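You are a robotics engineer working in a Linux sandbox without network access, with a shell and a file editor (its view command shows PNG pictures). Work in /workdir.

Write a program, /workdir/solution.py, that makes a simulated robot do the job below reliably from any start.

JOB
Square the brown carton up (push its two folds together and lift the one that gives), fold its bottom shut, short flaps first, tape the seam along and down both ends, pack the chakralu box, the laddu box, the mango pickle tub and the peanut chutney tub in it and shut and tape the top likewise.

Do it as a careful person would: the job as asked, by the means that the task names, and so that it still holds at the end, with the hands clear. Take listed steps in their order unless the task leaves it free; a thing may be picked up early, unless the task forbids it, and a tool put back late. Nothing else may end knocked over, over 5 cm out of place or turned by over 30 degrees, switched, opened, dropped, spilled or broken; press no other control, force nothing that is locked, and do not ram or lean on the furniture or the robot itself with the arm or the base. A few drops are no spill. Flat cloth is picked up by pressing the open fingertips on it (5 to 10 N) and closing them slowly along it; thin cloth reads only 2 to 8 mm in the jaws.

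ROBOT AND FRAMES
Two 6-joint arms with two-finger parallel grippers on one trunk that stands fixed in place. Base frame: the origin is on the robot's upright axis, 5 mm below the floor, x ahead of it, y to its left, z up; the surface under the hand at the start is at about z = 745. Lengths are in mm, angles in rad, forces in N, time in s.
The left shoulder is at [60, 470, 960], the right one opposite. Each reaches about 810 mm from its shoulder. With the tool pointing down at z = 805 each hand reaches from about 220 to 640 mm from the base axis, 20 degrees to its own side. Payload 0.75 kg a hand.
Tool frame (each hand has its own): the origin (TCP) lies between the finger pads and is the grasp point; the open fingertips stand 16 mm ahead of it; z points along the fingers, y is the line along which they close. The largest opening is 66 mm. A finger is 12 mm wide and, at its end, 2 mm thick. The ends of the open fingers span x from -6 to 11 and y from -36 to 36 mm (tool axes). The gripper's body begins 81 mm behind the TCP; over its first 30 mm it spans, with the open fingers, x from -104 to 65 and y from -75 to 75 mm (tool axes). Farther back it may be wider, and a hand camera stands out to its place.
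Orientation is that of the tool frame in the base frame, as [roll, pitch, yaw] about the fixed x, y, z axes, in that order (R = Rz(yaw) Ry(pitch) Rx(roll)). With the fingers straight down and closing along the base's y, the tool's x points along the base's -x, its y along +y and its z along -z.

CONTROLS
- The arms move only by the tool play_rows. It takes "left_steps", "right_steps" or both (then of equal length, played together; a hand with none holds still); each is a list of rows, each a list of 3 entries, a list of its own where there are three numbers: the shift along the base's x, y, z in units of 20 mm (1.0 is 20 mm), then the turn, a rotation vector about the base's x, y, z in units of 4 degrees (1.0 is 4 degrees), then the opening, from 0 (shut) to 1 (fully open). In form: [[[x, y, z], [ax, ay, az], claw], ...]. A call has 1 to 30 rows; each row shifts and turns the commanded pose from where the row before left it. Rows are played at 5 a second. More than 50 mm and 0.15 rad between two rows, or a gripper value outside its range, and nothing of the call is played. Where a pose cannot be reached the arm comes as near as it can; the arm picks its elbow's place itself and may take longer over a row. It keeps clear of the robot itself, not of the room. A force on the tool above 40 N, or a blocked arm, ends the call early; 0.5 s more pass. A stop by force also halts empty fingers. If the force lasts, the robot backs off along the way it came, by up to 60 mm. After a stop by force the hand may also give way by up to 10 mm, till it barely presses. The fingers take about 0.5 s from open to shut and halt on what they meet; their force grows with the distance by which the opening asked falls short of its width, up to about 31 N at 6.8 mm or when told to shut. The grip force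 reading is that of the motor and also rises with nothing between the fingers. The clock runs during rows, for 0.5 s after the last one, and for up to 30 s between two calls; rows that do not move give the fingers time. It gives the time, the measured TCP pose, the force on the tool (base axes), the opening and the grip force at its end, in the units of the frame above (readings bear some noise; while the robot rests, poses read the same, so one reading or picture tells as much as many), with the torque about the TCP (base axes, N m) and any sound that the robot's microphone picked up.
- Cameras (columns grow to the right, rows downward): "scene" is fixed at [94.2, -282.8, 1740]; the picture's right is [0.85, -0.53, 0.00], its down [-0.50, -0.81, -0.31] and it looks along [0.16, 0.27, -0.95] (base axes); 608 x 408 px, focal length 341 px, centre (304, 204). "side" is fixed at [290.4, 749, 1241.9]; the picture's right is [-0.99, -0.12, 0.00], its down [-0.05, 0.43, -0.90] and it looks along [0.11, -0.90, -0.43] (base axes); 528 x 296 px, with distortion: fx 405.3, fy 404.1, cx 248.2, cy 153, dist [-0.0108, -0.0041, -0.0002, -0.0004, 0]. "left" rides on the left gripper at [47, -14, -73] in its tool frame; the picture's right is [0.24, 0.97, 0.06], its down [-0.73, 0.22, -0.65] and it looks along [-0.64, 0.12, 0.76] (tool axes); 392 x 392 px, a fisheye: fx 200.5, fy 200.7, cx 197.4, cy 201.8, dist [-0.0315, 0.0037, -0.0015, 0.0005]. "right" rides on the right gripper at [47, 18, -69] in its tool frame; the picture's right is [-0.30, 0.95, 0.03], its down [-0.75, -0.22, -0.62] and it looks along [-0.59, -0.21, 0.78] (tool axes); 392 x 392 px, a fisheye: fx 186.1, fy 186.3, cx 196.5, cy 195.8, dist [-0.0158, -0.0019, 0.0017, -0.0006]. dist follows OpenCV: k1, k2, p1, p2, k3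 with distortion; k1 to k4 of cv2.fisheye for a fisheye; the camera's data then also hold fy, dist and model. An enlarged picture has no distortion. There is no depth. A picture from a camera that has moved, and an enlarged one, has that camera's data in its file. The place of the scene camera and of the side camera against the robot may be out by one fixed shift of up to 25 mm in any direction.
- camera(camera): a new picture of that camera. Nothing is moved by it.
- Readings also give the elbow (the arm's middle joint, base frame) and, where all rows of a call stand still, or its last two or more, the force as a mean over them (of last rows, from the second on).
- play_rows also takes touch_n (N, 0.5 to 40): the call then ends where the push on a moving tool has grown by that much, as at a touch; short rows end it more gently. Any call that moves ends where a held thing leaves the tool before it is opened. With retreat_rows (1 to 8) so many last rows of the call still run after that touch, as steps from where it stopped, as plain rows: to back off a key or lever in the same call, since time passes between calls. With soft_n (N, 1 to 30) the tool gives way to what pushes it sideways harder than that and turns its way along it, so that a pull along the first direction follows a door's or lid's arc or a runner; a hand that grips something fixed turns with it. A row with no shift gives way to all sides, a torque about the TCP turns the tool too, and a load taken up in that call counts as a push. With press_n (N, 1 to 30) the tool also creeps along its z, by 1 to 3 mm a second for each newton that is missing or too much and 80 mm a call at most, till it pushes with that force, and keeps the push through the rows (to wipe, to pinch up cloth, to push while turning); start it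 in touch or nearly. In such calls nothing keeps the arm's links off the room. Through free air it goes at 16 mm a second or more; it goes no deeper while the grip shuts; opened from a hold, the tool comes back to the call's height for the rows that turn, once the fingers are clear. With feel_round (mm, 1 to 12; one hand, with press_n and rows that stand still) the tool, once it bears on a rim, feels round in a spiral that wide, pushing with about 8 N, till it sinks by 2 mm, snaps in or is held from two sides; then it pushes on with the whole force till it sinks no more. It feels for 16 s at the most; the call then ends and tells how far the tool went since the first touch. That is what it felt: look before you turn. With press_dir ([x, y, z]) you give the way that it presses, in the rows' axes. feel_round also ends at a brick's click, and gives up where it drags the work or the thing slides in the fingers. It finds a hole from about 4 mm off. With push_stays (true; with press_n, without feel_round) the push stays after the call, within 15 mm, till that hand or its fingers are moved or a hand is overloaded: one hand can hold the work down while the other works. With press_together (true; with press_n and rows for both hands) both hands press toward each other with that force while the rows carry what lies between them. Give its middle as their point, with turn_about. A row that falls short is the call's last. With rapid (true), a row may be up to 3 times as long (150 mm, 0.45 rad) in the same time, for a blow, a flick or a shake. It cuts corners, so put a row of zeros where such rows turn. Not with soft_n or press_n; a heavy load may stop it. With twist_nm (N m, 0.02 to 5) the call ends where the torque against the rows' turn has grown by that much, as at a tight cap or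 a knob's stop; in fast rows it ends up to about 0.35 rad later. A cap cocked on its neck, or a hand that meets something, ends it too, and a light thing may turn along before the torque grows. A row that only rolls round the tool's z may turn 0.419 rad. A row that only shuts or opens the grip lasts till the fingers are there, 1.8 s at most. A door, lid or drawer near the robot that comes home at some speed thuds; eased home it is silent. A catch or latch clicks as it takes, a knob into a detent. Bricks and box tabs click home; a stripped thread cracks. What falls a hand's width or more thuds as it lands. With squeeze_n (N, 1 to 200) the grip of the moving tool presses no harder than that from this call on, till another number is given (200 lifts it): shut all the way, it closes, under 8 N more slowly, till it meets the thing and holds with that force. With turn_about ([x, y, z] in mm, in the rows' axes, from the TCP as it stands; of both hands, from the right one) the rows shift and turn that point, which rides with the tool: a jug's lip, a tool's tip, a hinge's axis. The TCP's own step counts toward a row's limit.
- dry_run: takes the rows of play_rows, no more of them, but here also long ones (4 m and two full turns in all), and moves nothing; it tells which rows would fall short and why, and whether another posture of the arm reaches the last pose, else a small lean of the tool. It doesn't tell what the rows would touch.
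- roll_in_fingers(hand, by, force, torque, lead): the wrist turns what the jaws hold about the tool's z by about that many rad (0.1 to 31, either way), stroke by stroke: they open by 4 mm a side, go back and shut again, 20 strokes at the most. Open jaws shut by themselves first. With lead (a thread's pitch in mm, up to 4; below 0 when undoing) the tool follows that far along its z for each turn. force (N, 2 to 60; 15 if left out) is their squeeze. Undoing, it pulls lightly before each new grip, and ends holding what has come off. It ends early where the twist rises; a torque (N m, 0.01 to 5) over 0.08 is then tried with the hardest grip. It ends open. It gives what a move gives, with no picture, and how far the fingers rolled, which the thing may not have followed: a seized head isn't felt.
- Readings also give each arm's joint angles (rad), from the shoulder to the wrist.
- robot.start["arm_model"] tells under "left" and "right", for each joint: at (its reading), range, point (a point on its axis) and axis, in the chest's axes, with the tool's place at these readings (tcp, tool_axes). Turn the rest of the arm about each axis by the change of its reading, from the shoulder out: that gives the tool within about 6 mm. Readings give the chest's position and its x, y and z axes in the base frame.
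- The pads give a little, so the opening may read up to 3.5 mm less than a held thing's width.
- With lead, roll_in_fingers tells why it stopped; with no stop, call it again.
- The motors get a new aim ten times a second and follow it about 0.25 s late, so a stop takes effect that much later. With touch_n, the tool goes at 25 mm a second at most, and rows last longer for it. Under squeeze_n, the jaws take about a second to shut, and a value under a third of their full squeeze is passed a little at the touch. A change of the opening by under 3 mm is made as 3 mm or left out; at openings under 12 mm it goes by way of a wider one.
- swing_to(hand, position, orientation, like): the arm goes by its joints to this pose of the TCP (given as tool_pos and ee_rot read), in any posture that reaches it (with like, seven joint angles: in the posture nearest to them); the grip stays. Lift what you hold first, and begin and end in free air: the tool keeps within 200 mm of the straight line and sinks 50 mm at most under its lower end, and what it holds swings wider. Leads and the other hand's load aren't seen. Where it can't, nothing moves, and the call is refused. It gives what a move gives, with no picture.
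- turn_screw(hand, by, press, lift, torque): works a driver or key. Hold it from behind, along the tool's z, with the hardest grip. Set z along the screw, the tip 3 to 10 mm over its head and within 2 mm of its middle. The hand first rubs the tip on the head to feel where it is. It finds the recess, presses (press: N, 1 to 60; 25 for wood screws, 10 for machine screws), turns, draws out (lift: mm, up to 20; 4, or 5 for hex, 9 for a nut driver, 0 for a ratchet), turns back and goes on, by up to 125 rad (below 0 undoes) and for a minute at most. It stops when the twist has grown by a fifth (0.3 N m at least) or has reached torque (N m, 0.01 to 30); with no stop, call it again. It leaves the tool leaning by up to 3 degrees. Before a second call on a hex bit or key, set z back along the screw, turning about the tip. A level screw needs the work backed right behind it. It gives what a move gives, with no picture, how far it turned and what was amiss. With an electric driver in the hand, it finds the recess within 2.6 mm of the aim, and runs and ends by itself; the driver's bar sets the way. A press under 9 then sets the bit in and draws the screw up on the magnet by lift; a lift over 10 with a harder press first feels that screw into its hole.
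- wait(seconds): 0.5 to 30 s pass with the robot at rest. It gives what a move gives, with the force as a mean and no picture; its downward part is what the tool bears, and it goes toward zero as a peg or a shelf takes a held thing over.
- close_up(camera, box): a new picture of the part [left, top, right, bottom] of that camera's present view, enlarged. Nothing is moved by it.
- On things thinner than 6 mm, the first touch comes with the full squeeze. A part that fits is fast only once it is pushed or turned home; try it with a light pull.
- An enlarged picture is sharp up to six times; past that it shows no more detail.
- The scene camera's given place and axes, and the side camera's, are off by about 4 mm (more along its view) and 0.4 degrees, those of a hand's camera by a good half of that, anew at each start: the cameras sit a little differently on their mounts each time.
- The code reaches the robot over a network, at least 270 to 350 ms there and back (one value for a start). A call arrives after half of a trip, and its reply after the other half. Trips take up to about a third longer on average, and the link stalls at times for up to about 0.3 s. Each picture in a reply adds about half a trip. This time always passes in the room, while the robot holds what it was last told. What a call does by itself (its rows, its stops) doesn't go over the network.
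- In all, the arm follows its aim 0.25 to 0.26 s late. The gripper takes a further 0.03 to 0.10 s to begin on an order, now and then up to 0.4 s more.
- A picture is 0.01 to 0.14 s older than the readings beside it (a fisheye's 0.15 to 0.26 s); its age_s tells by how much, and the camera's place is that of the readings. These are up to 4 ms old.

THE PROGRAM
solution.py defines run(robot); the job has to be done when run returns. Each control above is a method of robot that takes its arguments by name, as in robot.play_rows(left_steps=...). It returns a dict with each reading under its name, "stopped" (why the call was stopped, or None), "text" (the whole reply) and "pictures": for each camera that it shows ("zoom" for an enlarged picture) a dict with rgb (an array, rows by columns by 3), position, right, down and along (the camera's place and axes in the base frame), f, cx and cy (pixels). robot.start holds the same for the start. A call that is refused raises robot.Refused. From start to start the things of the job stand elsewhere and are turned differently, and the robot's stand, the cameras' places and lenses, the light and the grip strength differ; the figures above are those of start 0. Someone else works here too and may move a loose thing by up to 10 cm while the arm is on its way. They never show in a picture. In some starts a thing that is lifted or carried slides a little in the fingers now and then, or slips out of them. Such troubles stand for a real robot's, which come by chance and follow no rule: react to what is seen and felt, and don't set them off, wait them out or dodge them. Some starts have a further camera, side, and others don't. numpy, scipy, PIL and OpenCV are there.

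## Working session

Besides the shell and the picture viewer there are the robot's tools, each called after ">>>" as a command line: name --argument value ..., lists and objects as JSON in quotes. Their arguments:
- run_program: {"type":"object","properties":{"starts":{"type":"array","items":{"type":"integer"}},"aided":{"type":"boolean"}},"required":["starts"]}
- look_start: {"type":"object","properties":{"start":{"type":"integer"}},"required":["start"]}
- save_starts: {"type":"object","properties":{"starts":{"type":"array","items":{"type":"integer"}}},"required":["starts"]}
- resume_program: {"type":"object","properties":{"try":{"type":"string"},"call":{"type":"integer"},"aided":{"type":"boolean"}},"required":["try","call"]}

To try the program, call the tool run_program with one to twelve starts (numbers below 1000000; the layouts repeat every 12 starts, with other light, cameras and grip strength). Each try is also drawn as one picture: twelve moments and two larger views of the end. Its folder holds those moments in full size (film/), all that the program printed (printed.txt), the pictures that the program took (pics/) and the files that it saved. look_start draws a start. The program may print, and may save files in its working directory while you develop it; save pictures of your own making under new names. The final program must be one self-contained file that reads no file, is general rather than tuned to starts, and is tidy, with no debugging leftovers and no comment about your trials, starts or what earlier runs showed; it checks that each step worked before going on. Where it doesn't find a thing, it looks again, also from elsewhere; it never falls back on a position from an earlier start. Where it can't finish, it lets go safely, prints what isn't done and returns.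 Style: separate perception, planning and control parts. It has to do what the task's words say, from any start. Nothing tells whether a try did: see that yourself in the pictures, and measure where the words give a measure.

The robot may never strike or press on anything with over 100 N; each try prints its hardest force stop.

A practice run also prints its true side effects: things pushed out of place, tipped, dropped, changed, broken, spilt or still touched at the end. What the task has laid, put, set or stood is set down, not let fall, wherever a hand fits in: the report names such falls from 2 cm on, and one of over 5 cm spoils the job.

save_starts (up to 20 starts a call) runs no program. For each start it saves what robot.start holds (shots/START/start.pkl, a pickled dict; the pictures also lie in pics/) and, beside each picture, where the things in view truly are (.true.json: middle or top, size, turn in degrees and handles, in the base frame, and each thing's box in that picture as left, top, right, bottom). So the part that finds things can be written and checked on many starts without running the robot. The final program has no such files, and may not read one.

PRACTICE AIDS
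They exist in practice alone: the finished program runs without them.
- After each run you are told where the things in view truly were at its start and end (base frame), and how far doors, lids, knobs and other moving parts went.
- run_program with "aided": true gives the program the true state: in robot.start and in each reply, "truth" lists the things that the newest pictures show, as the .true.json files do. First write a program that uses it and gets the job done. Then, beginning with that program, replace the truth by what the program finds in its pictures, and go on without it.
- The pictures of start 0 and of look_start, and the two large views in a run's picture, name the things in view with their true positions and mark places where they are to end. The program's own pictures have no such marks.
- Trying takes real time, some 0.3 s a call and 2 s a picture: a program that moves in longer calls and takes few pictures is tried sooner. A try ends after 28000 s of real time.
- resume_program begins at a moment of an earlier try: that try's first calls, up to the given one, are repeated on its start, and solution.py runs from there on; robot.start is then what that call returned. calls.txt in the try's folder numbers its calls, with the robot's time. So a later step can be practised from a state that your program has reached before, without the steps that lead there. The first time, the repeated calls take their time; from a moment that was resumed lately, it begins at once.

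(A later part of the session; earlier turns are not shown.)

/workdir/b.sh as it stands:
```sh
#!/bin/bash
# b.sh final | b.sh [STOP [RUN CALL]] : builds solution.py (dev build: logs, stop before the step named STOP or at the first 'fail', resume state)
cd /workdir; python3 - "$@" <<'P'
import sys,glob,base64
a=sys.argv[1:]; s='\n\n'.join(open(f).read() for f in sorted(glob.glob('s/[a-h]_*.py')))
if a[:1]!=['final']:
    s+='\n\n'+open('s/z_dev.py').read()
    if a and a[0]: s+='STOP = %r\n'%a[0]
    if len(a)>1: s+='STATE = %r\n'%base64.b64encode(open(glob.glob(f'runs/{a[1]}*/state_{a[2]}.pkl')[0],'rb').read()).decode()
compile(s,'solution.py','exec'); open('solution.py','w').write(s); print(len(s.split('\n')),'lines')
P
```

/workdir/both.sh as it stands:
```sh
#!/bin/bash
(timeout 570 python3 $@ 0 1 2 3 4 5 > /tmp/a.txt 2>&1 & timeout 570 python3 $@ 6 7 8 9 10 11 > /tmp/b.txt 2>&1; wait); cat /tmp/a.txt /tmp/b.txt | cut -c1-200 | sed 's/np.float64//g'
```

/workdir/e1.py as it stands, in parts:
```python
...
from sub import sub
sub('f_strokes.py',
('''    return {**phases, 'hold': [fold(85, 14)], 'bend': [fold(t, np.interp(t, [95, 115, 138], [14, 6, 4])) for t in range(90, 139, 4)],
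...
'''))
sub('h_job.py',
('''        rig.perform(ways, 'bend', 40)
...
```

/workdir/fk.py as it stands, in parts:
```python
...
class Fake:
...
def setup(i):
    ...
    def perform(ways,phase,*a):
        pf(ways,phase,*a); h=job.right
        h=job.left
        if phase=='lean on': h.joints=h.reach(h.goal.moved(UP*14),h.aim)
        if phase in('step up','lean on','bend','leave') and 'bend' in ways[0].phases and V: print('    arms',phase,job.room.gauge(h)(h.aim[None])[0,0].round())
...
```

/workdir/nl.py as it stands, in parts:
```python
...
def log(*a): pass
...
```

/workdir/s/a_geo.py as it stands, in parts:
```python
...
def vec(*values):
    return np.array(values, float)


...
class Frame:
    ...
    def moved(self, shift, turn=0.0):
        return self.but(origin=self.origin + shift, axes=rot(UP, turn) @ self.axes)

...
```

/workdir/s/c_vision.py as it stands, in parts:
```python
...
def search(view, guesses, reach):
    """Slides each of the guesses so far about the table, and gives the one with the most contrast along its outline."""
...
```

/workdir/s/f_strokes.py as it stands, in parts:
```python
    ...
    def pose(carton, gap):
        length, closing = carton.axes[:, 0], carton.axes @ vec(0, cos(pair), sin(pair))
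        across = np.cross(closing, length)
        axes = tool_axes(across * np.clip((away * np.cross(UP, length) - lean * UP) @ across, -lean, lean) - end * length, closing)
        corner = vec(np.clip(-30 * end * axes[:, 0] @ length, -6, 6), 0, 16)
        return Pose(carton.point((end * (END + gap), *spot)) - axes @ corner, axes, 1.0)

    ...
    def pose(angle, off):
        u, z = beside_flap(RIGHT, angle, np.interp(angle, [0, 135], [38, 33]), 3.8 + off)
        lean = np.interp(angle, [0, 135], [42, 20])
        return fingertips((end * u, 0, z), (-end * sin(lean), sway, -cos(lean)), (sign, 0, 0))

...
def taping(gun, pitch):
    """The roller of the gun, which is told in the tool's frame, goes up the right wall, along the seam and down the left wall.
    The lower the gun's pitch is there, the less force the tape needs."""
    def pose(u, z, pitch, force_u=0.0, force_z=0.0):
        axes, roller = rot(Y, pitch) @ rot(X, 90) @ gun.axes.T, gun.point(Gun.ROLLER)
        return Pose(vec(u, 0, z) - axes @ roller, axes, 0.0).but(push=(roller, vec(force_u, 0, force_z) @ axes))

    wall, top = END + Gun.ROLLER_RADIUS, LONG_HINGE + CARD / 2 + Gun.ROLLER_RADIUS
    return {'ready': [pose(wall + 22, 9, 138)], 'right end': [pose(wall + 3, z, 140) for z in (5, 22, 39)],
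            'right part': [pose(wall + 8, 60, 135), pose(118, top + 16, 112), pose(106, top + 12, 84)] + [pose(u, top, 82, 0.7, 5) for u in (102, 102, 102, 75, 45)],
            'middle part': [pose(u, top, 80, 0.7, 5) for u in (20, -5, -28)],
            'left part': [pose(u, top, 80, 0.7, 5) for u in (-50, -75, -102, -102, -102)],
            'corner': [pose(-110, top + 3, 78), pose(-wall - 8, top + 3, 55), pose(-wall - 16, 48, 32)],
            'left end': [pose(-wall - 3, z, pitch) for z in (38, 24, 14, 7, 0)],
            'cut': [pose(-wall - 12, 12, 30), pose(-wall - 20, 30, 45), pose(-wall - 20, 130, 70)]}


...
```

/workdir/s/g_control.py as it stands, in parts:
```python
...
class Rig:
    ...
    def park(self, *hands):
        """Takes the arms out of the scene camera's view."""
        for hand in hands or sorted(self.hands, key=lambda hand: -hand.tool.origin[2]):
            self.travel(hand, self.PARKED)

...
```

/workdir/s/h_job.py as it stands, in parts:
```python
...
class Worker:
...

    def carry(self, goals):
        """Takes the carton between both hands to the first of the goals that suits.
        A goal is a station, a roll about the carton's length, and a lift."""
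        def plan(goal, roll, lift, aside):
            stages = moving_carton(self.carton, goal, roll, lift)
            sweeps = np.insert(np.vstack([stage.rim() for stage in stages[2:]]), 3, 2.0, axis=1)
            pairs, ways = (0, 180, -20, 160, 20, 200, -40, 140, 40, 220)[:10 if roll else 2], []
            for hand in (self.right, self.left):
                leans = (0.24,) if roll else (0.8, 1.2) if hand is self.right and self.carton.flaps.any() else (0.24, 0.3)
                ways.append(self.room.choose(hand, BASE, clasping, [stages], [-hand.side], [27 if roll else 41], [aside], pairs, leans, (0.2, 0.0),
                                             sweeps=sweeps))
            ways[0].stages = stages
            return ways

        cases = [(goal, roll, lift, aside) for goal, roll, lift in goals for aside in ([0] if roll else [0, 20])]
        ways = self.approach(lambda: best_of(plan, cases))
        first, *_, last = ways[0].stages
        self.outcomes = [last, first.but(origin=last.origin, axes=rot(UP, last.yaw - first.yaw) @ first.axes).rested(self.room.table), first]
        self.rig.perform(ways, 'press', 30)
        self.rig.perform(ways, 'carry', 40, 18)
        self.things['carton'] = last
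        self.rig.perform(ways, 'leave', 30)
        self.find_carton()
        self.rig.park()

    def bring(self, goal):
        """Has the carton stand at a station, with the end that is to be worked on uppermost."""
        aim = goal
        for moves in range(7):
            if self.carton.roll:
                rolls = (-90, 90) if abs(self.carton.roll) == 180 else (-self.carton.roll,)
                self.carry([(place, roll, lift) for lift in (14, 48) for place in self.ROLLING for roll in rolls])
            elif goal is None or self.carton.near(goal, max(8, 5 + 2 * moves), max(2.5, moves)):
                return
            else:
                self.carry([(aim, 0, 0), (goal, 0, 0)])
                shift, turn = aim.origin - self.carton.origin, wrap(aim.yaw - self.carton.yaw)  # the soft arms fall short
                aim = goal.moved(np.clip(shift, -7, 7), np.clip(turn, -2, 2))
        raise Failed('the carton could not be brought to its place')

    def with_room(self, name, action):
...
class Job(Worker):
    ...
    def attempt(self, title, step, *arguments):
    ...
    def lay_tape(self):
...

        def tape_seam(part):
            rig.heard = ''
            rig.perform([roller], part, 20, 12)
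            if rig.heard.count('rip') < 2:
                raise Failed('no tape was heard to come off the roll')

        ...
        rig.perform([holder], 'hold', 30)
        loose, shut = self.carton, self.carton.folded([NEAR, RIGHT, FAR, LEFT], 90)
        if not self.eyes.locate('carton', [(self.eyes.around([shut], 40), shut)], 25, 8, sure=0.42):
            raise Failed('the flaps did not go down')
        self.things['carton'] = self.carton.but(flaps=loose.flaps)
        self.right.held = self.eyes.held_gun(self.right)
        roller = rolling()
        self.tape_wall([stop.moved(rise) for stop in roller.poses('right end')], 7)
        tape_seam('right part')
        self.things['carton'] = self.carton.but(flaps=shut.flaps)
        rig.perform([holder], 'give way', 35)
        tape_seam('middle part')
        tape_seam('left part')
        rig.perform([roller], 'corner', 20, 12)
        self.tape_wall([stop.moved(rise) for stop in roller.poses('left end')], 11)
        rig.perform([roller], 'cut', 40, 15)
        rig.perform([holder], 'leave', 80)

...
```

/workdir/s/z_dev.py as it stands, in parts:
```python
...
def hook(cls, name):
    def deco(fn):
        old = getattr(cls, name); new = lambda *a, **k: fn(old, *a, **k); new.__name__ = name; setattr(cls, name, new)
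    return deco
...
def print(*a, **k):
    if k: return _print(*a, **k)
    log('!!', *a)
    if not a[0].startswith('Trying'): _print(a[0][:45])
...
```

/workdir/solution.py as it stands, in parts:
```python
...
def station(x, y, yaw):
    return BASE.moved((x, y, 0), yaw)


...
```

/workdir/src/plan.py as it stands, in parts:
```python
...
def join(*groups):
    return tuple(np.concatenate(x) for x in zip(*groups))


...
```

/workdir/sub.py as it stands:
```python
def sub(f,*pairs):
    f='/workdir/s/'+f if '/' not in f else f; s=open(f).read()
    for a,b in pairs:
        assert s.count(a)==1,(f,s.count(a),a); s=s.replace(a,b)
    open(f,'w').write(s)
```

```bash
cd /workdir && python3 - <<'P'
import glob,re
out=[]
for f in sorted(glob.glob('runs/097_*/log.txt')+glob.glob('runs/10[347]_*/log.txt')):
    c=None; heard=0
    for l in open(f):
        m=re.search(r'press z.* c \[\s*(\S+)\s+(\S+?)\s*\]',l)
        if m: c=float(m[1]); heard=[]
        if 'heard' in l and c is not None: heard.append(l.count('rip'))
        m=re.search(r'(first half|right part) r \[\s*(\S+).*roller \[\s*(\S+)',l)
        if m and c is not None: out.append('%s:%.0f(lag %.0f)%s'%(f[5:-8].replace('_start','/'),float(m[3])-c-45,float(m[2]),''.join(map(str,heard)))); c=None
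print(*out,sep='  ')
P
cat > t62.py <<'P'
# can the carton be brought back to the taping station after it was pushed away?
from fk import *
for i in map(int,sys.argv[1:]):
    r,job=setup(i); job.TRIES=1
    for stop in ('tape the bottom','tape the top'):
        while job.todo[0][0]!=stop: assert job.attempt(*job.todo[0]); job.todo.pop(0)
        job.bring(job.TAPING); things=dict(job.things); c=job.carton; out=[]
        for u,v,yaw in ((-40,0,0),(-70,0,0),(-100,0,0),(-145,0,-3),(-190,0,0),(0,-80,0),(0,80,0),(80,0,0),(-40,0,20),(-40,0,-20)):
            job.things.update(things); job.things['carton']=c.moved(c.axes@vec(u,v,0),yaw)
            try: job.bring(job.TAPING); s='ok'
            except Failed as e: s=str(e)[4:9]+str(e)[46:90]; job.rig.park()
            out.append(f'{u},{v},{yaw}: {s}')
        print(i,stop,*out,sep=' | ',flush=True); job.things.update(things)
P
timeout 560 python3 t62.py 9 2>&1 | tail
```

```text
097/60:-1(lag -1)12  097/60:-2(lag -1)3  097/61:2(lag 0)3  097/61:-2(lag 1)3  097/62:1(lag -1)3  097/62:-1(lag 0)12  097/63:-1(lag -1)3  097/63:3(lag 1)3  097/64:-0(lag 0)3  097/64:2(lag 1)3  097/64:1(lag 0)3  097/65:67(lag 8)2  097/65:-1(lag -2)3  097/65:1(lag 0)2  097/67:1(lag 0)3  097/67:-2(lag -0)3  097/68:2(lag 0)3  097/68:-1(lag 1)3  097/69:3(lag 2)3  097/69:-1(lag 0)3  097/70:80(lag 13)  097/70:1(lag -1)3  097/70:5(lag 1)12  103/72:-1(lag -0)12  103/72:-2(lag 1)3  103/73:3(lag 1)12  103/73:-2(lag -1)3  103/74:4(lag 4)12  103/74:2(lag 4)3  103/75:-1(lag -1)12  103/76:-1(lag -0)12  103/76:1(lag 0)3  103/78:-1(lag 0)12  103/78:-2(lag -0)12  103/79:-1(lag 0)3  103/79:3(lag 0)12  103/80:1(lag -1)3  103/80:0(lag -0)3  103/81:-1(lag 1)12  103/81:0(lag 2)12  103/82:1(lag -0)12  103/82:2(lag -0)12  103/83:2(lag 0)3  103/83:0(lag 2)12  107/104:-1(lag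 0)  107/104:-1(lag -2)  107/104:1(lag -1)  107/104:-2(lag -0)  107/104:2(lag 1)  107/104:-2(lag 0)12  107/104:-1(lag -1)  107/104:1(lag -0)  107/104:-0(lag -0)  107/104:-2(lag -0)  107/104:-1(lag -0)12  107/96:36(lag 4)13  107/96:1(lag 1)3
9 | tape the bottom | -40,0,0: ok | -70,0,0: ok | -100,0,0: ok | -145,0,-3: ok | -190,0,0: ok | 0,-80,0: ok | 0,80,0: rightng[] | 80,0,0: ok | -40,0,20: rightng[] | -40,0,-20: ok
9 | tape the top | -40,0,0: ok | -70,0,0: left g[({'stand': -12}, np.float64(0.05))] | -100,0,0: left g[({'stand': -13}, 0.35)] | -145,0,-3: left g[({'stand': -22}, 0.35)] | -190,0,0: left g[({'stand': -50}, 0.35)] | 0,-80,0: left g[({'stand': -13}, np.float64(0.11))] | 0,80,0: rightng[] | 80,0,0: ok | -40,0,20: rightng[] | -40,0,-20: ok
```

```bash
cd /workdir && for r in 107_start96 097_start65; do n=$(grep -n "roller err" runs/$r/log.txt | sed -n 1p | cut -d: -f1); sed -n "$((n-3)),$((n+25))p" runs/$r/log.txt | cut -c1-170; echo; done
```

```text
#351      hold l [ 6.6 -5.1 46.1] F23 w33 | c [ 408. -180.  872.] -51 0 tip 0 sk 90 [90, 90, 90, 90]
#352   see carton [ 409.1 -182.4  872.6] -51.4 roll 0 skew 90 | err [ 0.7 -2.5  0.9] -0.7 roll 0 tip -0 skew 90 [[90, 90, 90, 90], [2, -1, 0, 0]] [129, 130] r25
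#353   held gun [-4.   0.   0.4 -0.2 -2.6  0.3] [[27, 66], [73, 84]]
#353     roller err [0.9 0.7 0.8]
#354       press z5 F0.0 read [131.   0.   5.] p140 w21.9 true [129.  -1.   4.] p140 c [-2.  1.] rips 0
#355 play_rows heard: rip
#355       press z5 F3.0 read [123.  -1.   8.] p141 w21.9 true [123.  -1.   5.] p140 c [-2.  1.] rips 1
#356       press z5 F0.0 read [130.   1.   5.] p140 w21.9 true [130.   1.   2.] p139 c [-2.  1.] rips 1
#357       press z22 F0.0 read [131.   0.  22.] p140 w21.9 true [130.  -3.  20.] p139 c [-2.  1.] rips 1
#358 play_rows heard: rip
#358       press z22 F3.0 read [123.   1.  24.] p141 w21.9 true [123.   0.  21.] p140 c [-2.  1.] rips 2
#359       press z22 F0.0 read [132.   2.  21.] p140 w21.9 true [133.   2.  17.] p138 c [-2.  1.] rips 2
#360       press z39 F0.0 read [131.   2.  39.] p140 w21.9 true [133.   2.  33.] p138 c [-2.  1.] rips 2
#361 play_rows heard: rip
#361       press z39 F3.0 read [122.  -0.  41.] p140 w21.9 true [123.  -0.  36.] p139 c [-2.  1.] rips 3
#362       press z39 F0.0 read [130.   1.  39.] p140 w21.9 true [131.   3.  35.] p139 c [-2.  1.] rips 3
#365 play_rows heard: rip
#366 play_rows heard: rip, rip, rip
#366      right part r [ 4.  -0.4 -0.4] F12 w24 roller [79.5 -5.3 63.3] | c [ 408. -180.  872.] -51 0 tip -0 sk 90 [90, 90, 90, 90]
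#368      give way l [ 8.  -0.6 44.5] F21 w0 | c [ 409. -180.  872.] -51 0 tip -0 sk 90 [90, 90, 90, 90]
#369 play_rows heard: rip, rip, rip
#369      middle part r [ 3.   2.6 -0.1] F8 w22 roller [-25.5  -1.   63.1] | c [ 409. -179.  872.] -51 0 tip -0 sk 90 [90, 90, 90, 90]
#370 play_rows heard: rip, rip, rip
#370      left part r [ 2.4  2.5 -0.1] F8 w22 roller [-100.9   -0.9   63.1] | c [ 409. -179.  872.] -51 0 tip 0 sk 90 [90, 90, 90, 90]
#373      corner r [ 2.   1.3 -0. ] F16 w22 roller [-141.8   -3.3   46. ] | c [ 409. -179.  872.] -51 0 tip 0 sk 90 [90, 90, 90, 90]
#374       press z38 F0.0 read [-128.    0.   36.] p13 w21.9 true [-128.   -5.   35.] p12 c [-3.  2.] rips 0
#375 play_rows heard: rip
#375       press z38 F3.0 read [-124.   -1.   39.] p13 w22.0 true [-128.   -4.   33.] p14 c [-2.  2.] rips 1
#376       press z38 F0.0 read [-129.    2.   38.] p12 w22.0 true [-133.   -1.   30.] p15 c [-2.  2.] rips 1

#375      hold l [ 7.8 -4.4 46.8] F22 w33 | c [ 409. -182.  865.] -52 0 tip 0 sk 90 [90, 90, 90, 90]
#376   see carton [ 407.9 -180.4  865.5] -51.6 roll 0 skew 90 | err [-0.6  1.7  0.8] 0.1 roll 0 tip 0 skew 90 [[90, 90, 90, 90], [1, -1, 1, 0]] [162, 175] r25
#377   held gun [ 1.9  0.2  1.8 -0.2 -4.2  0.2] [[30, 66], [53, 66]]
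#377     roller err [-1.6  1.8 -0.1]
#378       press z1 F0.0 read [130.   0.   2.] p140 w21.8 true [132.  -1.   2.] p139 c [ 2. -1.] rips 0
#379       press z1 F3.0 read [122.  -1.   5.] p140 w22.1 true [128.  -2.  -2.] p138 c [ 2. -1.] rips 0
#380       press z1 F4.0 read [121.  -1.   5.] p140 w22.1 true [127.  -0.  -2.] p138 c [ 2. -1.] rips 0
#381       press z1 F5.0 read [120.  -1.   5.] p141 w22.1 true [127.  -1.  -4.] p137 c [ 2. -1.] rips 0
#382       press z1 F6.0 read [118.  -2.   6.] p141 w22.4 true [128.  -2.  -9.] p135 c [ 2. -1.] rips 0
#383       press z1 F7.0 read [115.  -3.   8.] p141 w23.1 true [128.   1. -12.] p134 c [ 2. -1.] rips 0
#384       press z1 F8.0 read [115.  -3.   8.] p141 w23.1 true [127.   3. -11.] p135 c [ 2. -1.] rips 0
#385       press z1 F9.0 read [110.  -3.   6.] p142 w23.5 true [123.  -2. -15.] p135 c [-3.  0.] rips 0
#386       press z1 F10.0 read [110.  -3.   6.] p142 w23.5 true [123.  -2. -15.] p135 c [-3.  1.] rips 0
#387       press z1 F11.0 read [105.  -3.   7.] p143 w23.5 true [116.  -0. -13.] p136 c [-9.  1.] rips 0
#388       press z1 F0.0 read [131.   1.   2.] p139 w22.1 true [136.   7.  -7.] p137 c [-9.  1.] rips 0
#389       press z18 F0.0 read [129.  -0.  20.] p140 w22.1 true [134.   6.  10.] p137 c [-9.  1.] rips 0
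#390       press z18 F3.0 read [116.  -1.  23.] p141 w22.1 true [120.   1.  13.] p138 c [-9.  1.] rips 0
#391       press z18 F4.0 read [114.  -2.  23.] p141 w22.1 true [119.   1.  13.] p138 c [-9.  1.] rips 0
#392       press z18 F5.0 read [112.  -1.  25.] p141 w22.1 true [117.   4.  16.] p139 c [-9.  1.] rips 0
#393 play_rows heard: rip
#393       press z18 F6.0 read [112.  -0.  25.] p141 w22.1 true [117.   2.  15.] p138 c [-9.  1.] rips 1
#394       press z18 F0.0 read [129.   1.  18.] p140 w22.1 true [136.   5.   7.] p136 c [-9.  1.] rips 1
#395       press z36 F0.0 read [130.   0.  38.] p140 w22.1 true [135.   4.  28.] p136 c [-9.  1.] rips 1
#396 play_rows heard: rip
#396       press z36 F6.0 read [112.  -2.  43.] p142 w22.1 true [116.   1.  34.] p139 c [-9.  1.] rips 2
#397       press z36 F0.0 read [131.   0.  36.] p140 w22.1 true [136.   2.  27.] p137 c [-9.  1.] rips 2
#401 play_rows heard: rip, rip
#401      first half r [ 7.9 -2.5 -1.7] F7 w25 roller [103.  -12.   63.8] | c [ 403. -173.  865.] -50 0 tip -0 sk 90 [90, 90, 90, 90]
#403      give way l [10.1  0.3 44.5] F27 w0 | c [ 403. -173.  865.] -50 0 tip 0 sk 90 [90, 90, 90, 90]
```

```bash
cd /workdir && python3 - <<'P'
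import sys; sys.path.insert(0,'/workdir')
from sub import sub
sub('f_strokes.py',("""            'right part': [pose(wall + 8, 60, 135), pose(118, top + 16, 112), pose(106, top + 12, 84)] + [pose(u, top, 82, 0.7, 5) for u in (102, 102, 102, 75, 45)],
""","""            'land': [pose(wall + 8, 60, 135), pose(118, top + 16, 112), pose(99, top + 12, 84)] + [pose(96, top, 82, 0.7, 5)] * 3,
            'right part': [pose(u, top, 82, 0.7, 5) for u in (75, 45)],
"""))
sub('h_job.py',("""        def tape_seam(part):
            rig.heard = ''
            rig.perform([roller], part, 20, 12)
            if rig.heard.count('rip') < 2:
""","""        def tape_seam(part, rips):
            rig.heard = ''
            rig.perform([roller], part, 20, 12)
            if rig.heard.count('rip') < rips:
"""),("""        tape_seam('right part')
""","""        rig.perform([roller], 'land', 20, 12)
        tape_seam('right part', 1)
"""),("tape_seam('middle part')","tape_seam('middle part', 2)"),("tape_seam('left part')","tape_seam('left part', 2)"),
("    def carry(self, goals):","    def carry(self, goals, more_leans=()):"),
("""[aside], pairs, leans, (0.2, 0.0),
                                             sweeps=sweeps))""","""[aside], pairs, leans + more_leans,
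                                             (0.2, 0.0), sweeps=sweeps))"""),
("""                self.carry([(aim, 0, 0), (goal, 0, 0)])
""","""                try:
                    self.carry([(aim, 0, 0), (goal, 0, 0)])
                except NoRoom:
                    self.carry([(goal, 0, 0), (self.MIDDLE, 0, 0)], more_leans=(0.5, 0.8, 1.2, 1.8))
"""))
P
(timeout 570 python3 t62.py 9 > /tmp/a.txt 2>&1 & timeout 570 python3 t62.py 1 > /tmp/b.txt 2>&1; wait); tail -4 /tmp/a.txt /tmp/b.txt
```

```text
tail: option used in invalid context -- 4
```

```bash
cd /workdir && cat /tmp/a.txt /tmp/b.txt | tail -n 12; diff -r s old/s_108 | grep -c '^<'
```

```text
9 | tape the bottom | -40,0,0: ok | -70,0,0: ok | -100,0,0: ok | -145,0,-3: ok | -190,0,0: ok | 0,-80,0: ok | 0,80,0: rightng[] | 80,0,0: ok | -40,0,20: ok | -40,0,-20: ok
9 | tape the top | -40,0,0: ok | -70,0,0: ok | -100,0,0: ok | -145,0,-3: ok | -190,0,0: left g[({'stand': -7}, np.float64(0.28))] | 0,-80,0: ok | 0,80,0: ok | 80,0,0: ok | -40,0,20: ok | -40,0,-20: ok
1 | tape the bottom | -40,0,0: ok | -70,0,0: ok | -100,0,0: ok | -145,0,-3: ok | -190,0,0: ok | 0,-80,0: ok | 0,80,0: rightng[] | 80,0,0: ok | -40,0,20: ok | -40,0,-20: ok
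1 | tape the top | -40,0,0: ok | -70,0,0: ok | -100,0,0: ok | -145,0,-3: ok | -190,0,0: left g[({'stand': -6}, np.float64(0.28))] | 0,-80,0: ok | 0,80,0: ok | 80,0,0: ok | -40,0,20: ok | -40,0,-20: ok
15
```

```bash
cd /workdir && n=$(grep "== tape the top" runs/107_start96/log.txt | head -1 | cut -d' ' -f1 | tr -d '#'); echo $n; ./b.sh "" 107_start96 $n && cat >> solution.py <<'P'
@hook(Job, 'do')
def _(old, job):
    job.carry([(station(318, -65, -55), 0, 0)], more_leans=(0.5, 0.8, 1.2, 1.8))
    old(job)
P
```

```text
672
2237 lines
```

>>> resume_program --try "107_start96" --call 672 --aided true

```text
start 96: the program ran to its end; ended at 2246 s after 118 calls; force stops 0; side effects: none; picture: runs/109_start96/film.png
truly, at the start (base frame, mm): brown carton middle [362.0, -12.0, 747.0], turned -93.0 degrees; chakralu box middle [543.0, 200.0, 763.0], turned 178.0 degrees; brown carton inside top [317.0, -10.0, 824.0], turned -93.0 degrees; laddu box middle [318.0, 220.0, 762.0], turned -150.0 degrees; mango pickle tub middle [238.0, -368.0, 765.0], turned -81.0 degrees; peanut chutney tub middle [361.0, -332.0, 765.0], turned -88.0 degrees; brown carton left bottom flap middle [279.0, 27.0, 753.0], turned to 0.0 degrees (shut 90.0, open 0.0); brown carton back wall middle [355.0, -162.0, 756.0], turned to 178.0 degrees (shut 90.0, open 0.0); brown carton left wall middle [363.0, 23.0, 753.0], turned to 2.0 degrees (shut 90.0, open 0.0); brown carton front bottom flap middle [273.0, -8.0, 747.0], turned to 0.0 degrees (shut 90.0, open 0.0); brown carton back top flap middle [443.0, -166.0, 756.0], turned to 0.0 degrees (shut 90.0, open 0.0); brown carton back bottom flap middle [266.0, -157.0, 756.0], turned to 0.0 degrees (shut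 90.0, open 0.0); brown carton left top flap middle [448.0, 19.0, 753.0], turned to 0.0 degrees (shut 90.0, open 0.0); brown carton front top flap middle [451.0, -16.0, 747.0], turned to 0.0 degrees (shut 90.0, open 0.0); red tape gun middle [429.0, -516.0, 774.0], turned -39.0 degrees
truly, at the end (base frame, mm): brown carton middle [467.0, -131.0, 797.0], turned -52.0 degrees; chakralu box middle [478.0, -215.0, 770.0], turned -141.0 degrees; brown carton inside top [407.0, -179.0, 753.0], turned -52.0 degrees; laddu box middle [398.0, -107.0, 769.0], turned -142.0 degrees; mango pickle tub middle [436.0, -158.0, 768.0], turned 165.0 degrees; peanut chutney tub middle [379.0, -203.0, 768.0], turned 100.0 degrees; red tape gun middle [434.0, -515.0, 774.0], turned -39.0 degrees; brown carton back wall middle [347.0, -226.0, 797.0], turned to 90.3 degrees (shut 90.0, open 0.0); brown carton back top flap middle [377.0, -203.0, 848.0], turned to 90.2 degrees (shut 90.0, open 0.0); brown carton right top flap middle [452.0, -237.0, 844.0], turned to 90.0 degrees (shut 90.0, open 0.0); brown carton right wall middle [476.0, -267.0, 797.0], turned to 89.7 degrees (shut 90.0, open 0.0)
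truly, parts that move: brown carton left bottom flap turns from 90 (shut) to 0 (open) degrees: 0 at the start, 0 to 126.1 on the way, 89.7 at the end; brown carton back wall turns from 90 (shut) to 0 (open) degrees: 178 at the start, 45 to 178 on the way, 90.3 at the end; brown carton left wall turns from 90 (shut) to 0 (open) degrees: 2 at the start, 2 to 135 on the way, 89.7 at the end; brown carton front bottom flap turns from 90 (shut) to 0 (open) degrees: 0 at the start, -2.3 to 90.3 on the way, 90 at the end; brown carton back top flap turns from 90 (shut) to 0 (open) degrees: 0 at the start, -0.2 to 90.3 on the way, 90.2 at the end; brown carton back bottom flap turns from 90 (shut) to 0 (open) degrees: 0 at the start, -1.2 to 90.5 on the way, 90 at the end; brown carton left top flap turns from 90 (shut) to 0 (open) degrees: 0 at the start, 0 to 125.4 on the way, 90 at the end; brown carton front top flap turns from 90 (shut) to 0 (open) degrees: 0 at the start, -1.1 to 90.6 on the way, 90.3 at the end
The carton is packed and taped.
```

```bash
cd /workdir && grep -v "press z\|see tape" runs/109_start96/log.txt | cut -c1-175 | head -50; ./b.sh final
```

```text
#677  at ['press', 'carry', 'leave'] r {'stand': 1} 0.35 l {'stand': 1} 0.35
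#678      press r [ 6.  -8.2  0.6] F21 w66 l [-4.5  7.4 -7.9] F25 w66 | c [ 414. -116.  798.] -58 0 tip -0 sk 90 [53, 87, 52, 87]
#679      carry r [ 7.4 -9.9 -1.1] F13 w66 l [-2.3  4.8 -5.7] F8 w66 | c [363. -35. 798.] -58 0 tip 0 sk 90 [53, 87, 52, 87]
#680      leave r [-0.6  1.6 -1.1] F11 w66 l [-1.1  2.   0.4] F11 w66 | c [361. -33. 798.] -58 0 tip -0 sk 90 [53, 87, 52, 87]
#681   see carton NOT FOUND [68, 161] r40
#682   see carton [363.4 -35.5 798.4] -58.3 roll 0 skew 90 | err [ 2.4 -2.2  0.7] -0.3 roll 0 tip -0 skew 90 [[53, 87, 52, 87], [90, 90, -1, 90]] [113, 117] r150
#686 == tape the top t 1934.8 wall 34 cpu 4
#692  at ['press', 'carry', 'leave'] r  0.27 l {'stand': 5} 0.35
#693      press r [ 11.6 -13.9  -0.6] F19 w66 l [-2.3  2.  -1. ] F29 w66 | c [363. -41. 798.] -59 0 tip 0 sk 90 [53, 87, 52, 87]
#694      carry r [  8.6 -18.1  -1. ] F15 w66 l [-3.5 -0.5 -1.1] F23 w66 | c [ 409. -184.  798.] -53 0 tip 0 sk 90 [53, 87, 52, 87]
#695      leave r [-1.7 -0.  -1.2] F17 w66 l [-0.8 -1.  -0.1] F14 w66 | c [ 407. -179.  798.] -52 0 tip -0 sk 90 [53, 87, 52, 87]
#696   see carton [ 408.4 -180.7  798.4] -52.1 roll 0 skew 90 | err [ 1.8 -1.7  0.7] -0.2 roll 0 tip -0 skew 90 [[53, 87, 52, 87], [90, 90, 90, 90]] [171, 172] r40
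#704  at ['over', 'reach', 'lift'] r  0.23
#707      over r [-2.5  1.5 -0.1] F5 w46
#712      reach r [ 0.6 -0.8  0.8] F8 w46
#716      lift r [-0.1 -0.2  0.3] F7 w22
#725  at ['right end', 'land', 'right part'] r  0.34 l  0.13
#726      hold l [12.3 -4.4 47.2] F24 w33 | c [ 407. -179.  797.] -52 0 tip 0 sk 90 [90, 90, 90, 90]
#727   see carton [ 408.1 -180.4  798.4] -52.4 roll 0 skew 91 | err [ 1.1 -1.4  1. ] -0.5 roll 0 tip 0 skew 90 [[90, 90, 90, 90], [90, -1, 90, 90]] [123, 123] r25
#728   held gun [-1.2 -0.1 -2.2  0.1 13.9  0.3] [[36, 66], [58, 71], [37, 65], [58, 72], [39, 72], [58, 72], [36, 65], [59, 72], [39, 71], [58, 72], [38, 65], [58, 71], [40, 7
#728     roller err [ 2.1  2.3 -1.4]
#730 play_rows heard: rip
#733 play_rows heard: rip
#736 play_rows heard: rip
#740 play_rows heard: rip
#740      land r [-0.3  3.6 -1.1] F15 w22 roller [94.9 -1.5 63.4] | c [ 407. -179.  797.] -52 0 tip 0 sk 90 [90, 90, 90, 90]
#741 play_rows heard: rip, rip
#741      right part r [-0.4 -1.4 -0.8] F10 w22 roller [42.6 -6.7 63.6] | c [ 407. -179.  797.] -52 0 tip 0 sk 90 [90, 90, 90, 90]
#743      give way l [12.9 -0.  45.6] F22 w0 | c [ 407. -179.  797.] -52 0 tip 0 sk 90 [90, 90, 90, 90]
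#744 play_rows heard: rip, rip, rip
#744      middle part r [ 0.   3.2 -0.5] F9 w22 roller [-29.1  -2.4  63.5] | c [ 407. -179.  797.] -52 0 tip 0 sk 90 [90, 90, 90, 90]
#745 play_rows heard: rip, rip, rip
#745      left part r [-0.6  2.9 -0.5] F10 w22 roller [-102.    -3.1   63.3] | c [ 407. -179.  797.] -52 0 tip 0 sk 90 [90, 90, 90, 90]
#748      corner r [-1.1  1.   1.5] F15 w22 roller [-144.3   -3.9   48.4] | c [ 407. -179.  798.] -52 0 tip 0 sk 90 [90, 90, 90, 90]
#751 play_rows heard: rip
#755 play_rows heard: rip
#758 play_rows heard: rip
#761 play_rows heard: snap
#761      cut r [-0.9  0.7  0.5] F9 w22 roller [-154.9    1.5  127.4] | c [ 407. -179.  798.] -52 0 tip 0 sk 90 [90, 90, 90, 90]
#762      leave l [-1.   1.2  1.7] F6 w0 | c [ 407. -179.  797.] -52 0 tip 0 sk 90 [90, 90, 90, 90]
#774      ready r [-1.3  1.9 -1.9] F7 w46
#778   see carton [ 408.2 -180.6  798.4] -52.3 roll 0 skew 91 | err [ 1.2 -1.9  1.2] -0.3 roll 0 tip -0 skew 90 [[90, 90, -1, -1], [-1, -1, -1, -1]] [157, 166] r40
#779    taped True
#785    taped True
#789    taped True
#789 == put the tape gun back t 2245.2 wall 409 cpu 14
#790 !! The carton is packed and taped.
#790 == end t 2245.2 wall 410
2078 lines
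```

```bash
cd /workdir && timeout 570 ./both.sh fk.py >/dev/null 2>&1; grep -c "calls" /tmp/a.txt /tmp/b.txt; grep "FAILED\|Trying\|Error" /tmp/a.txt /tmp/b.txt | head; ./b.sh final; cp solution.py old/solution_110.py; rm -rf old/s_110; cp -r s old/s_110; awk 'length>160' solution.py | wc -l; grep -c "hook\|STATE" solution.py; df -h /workdir | tail -1
```

```text
/tmp/a.txt:6
/tmp/b.txt:6
2078 lines
2
0
/dev/vda        252G   12G   70G  14% /
```

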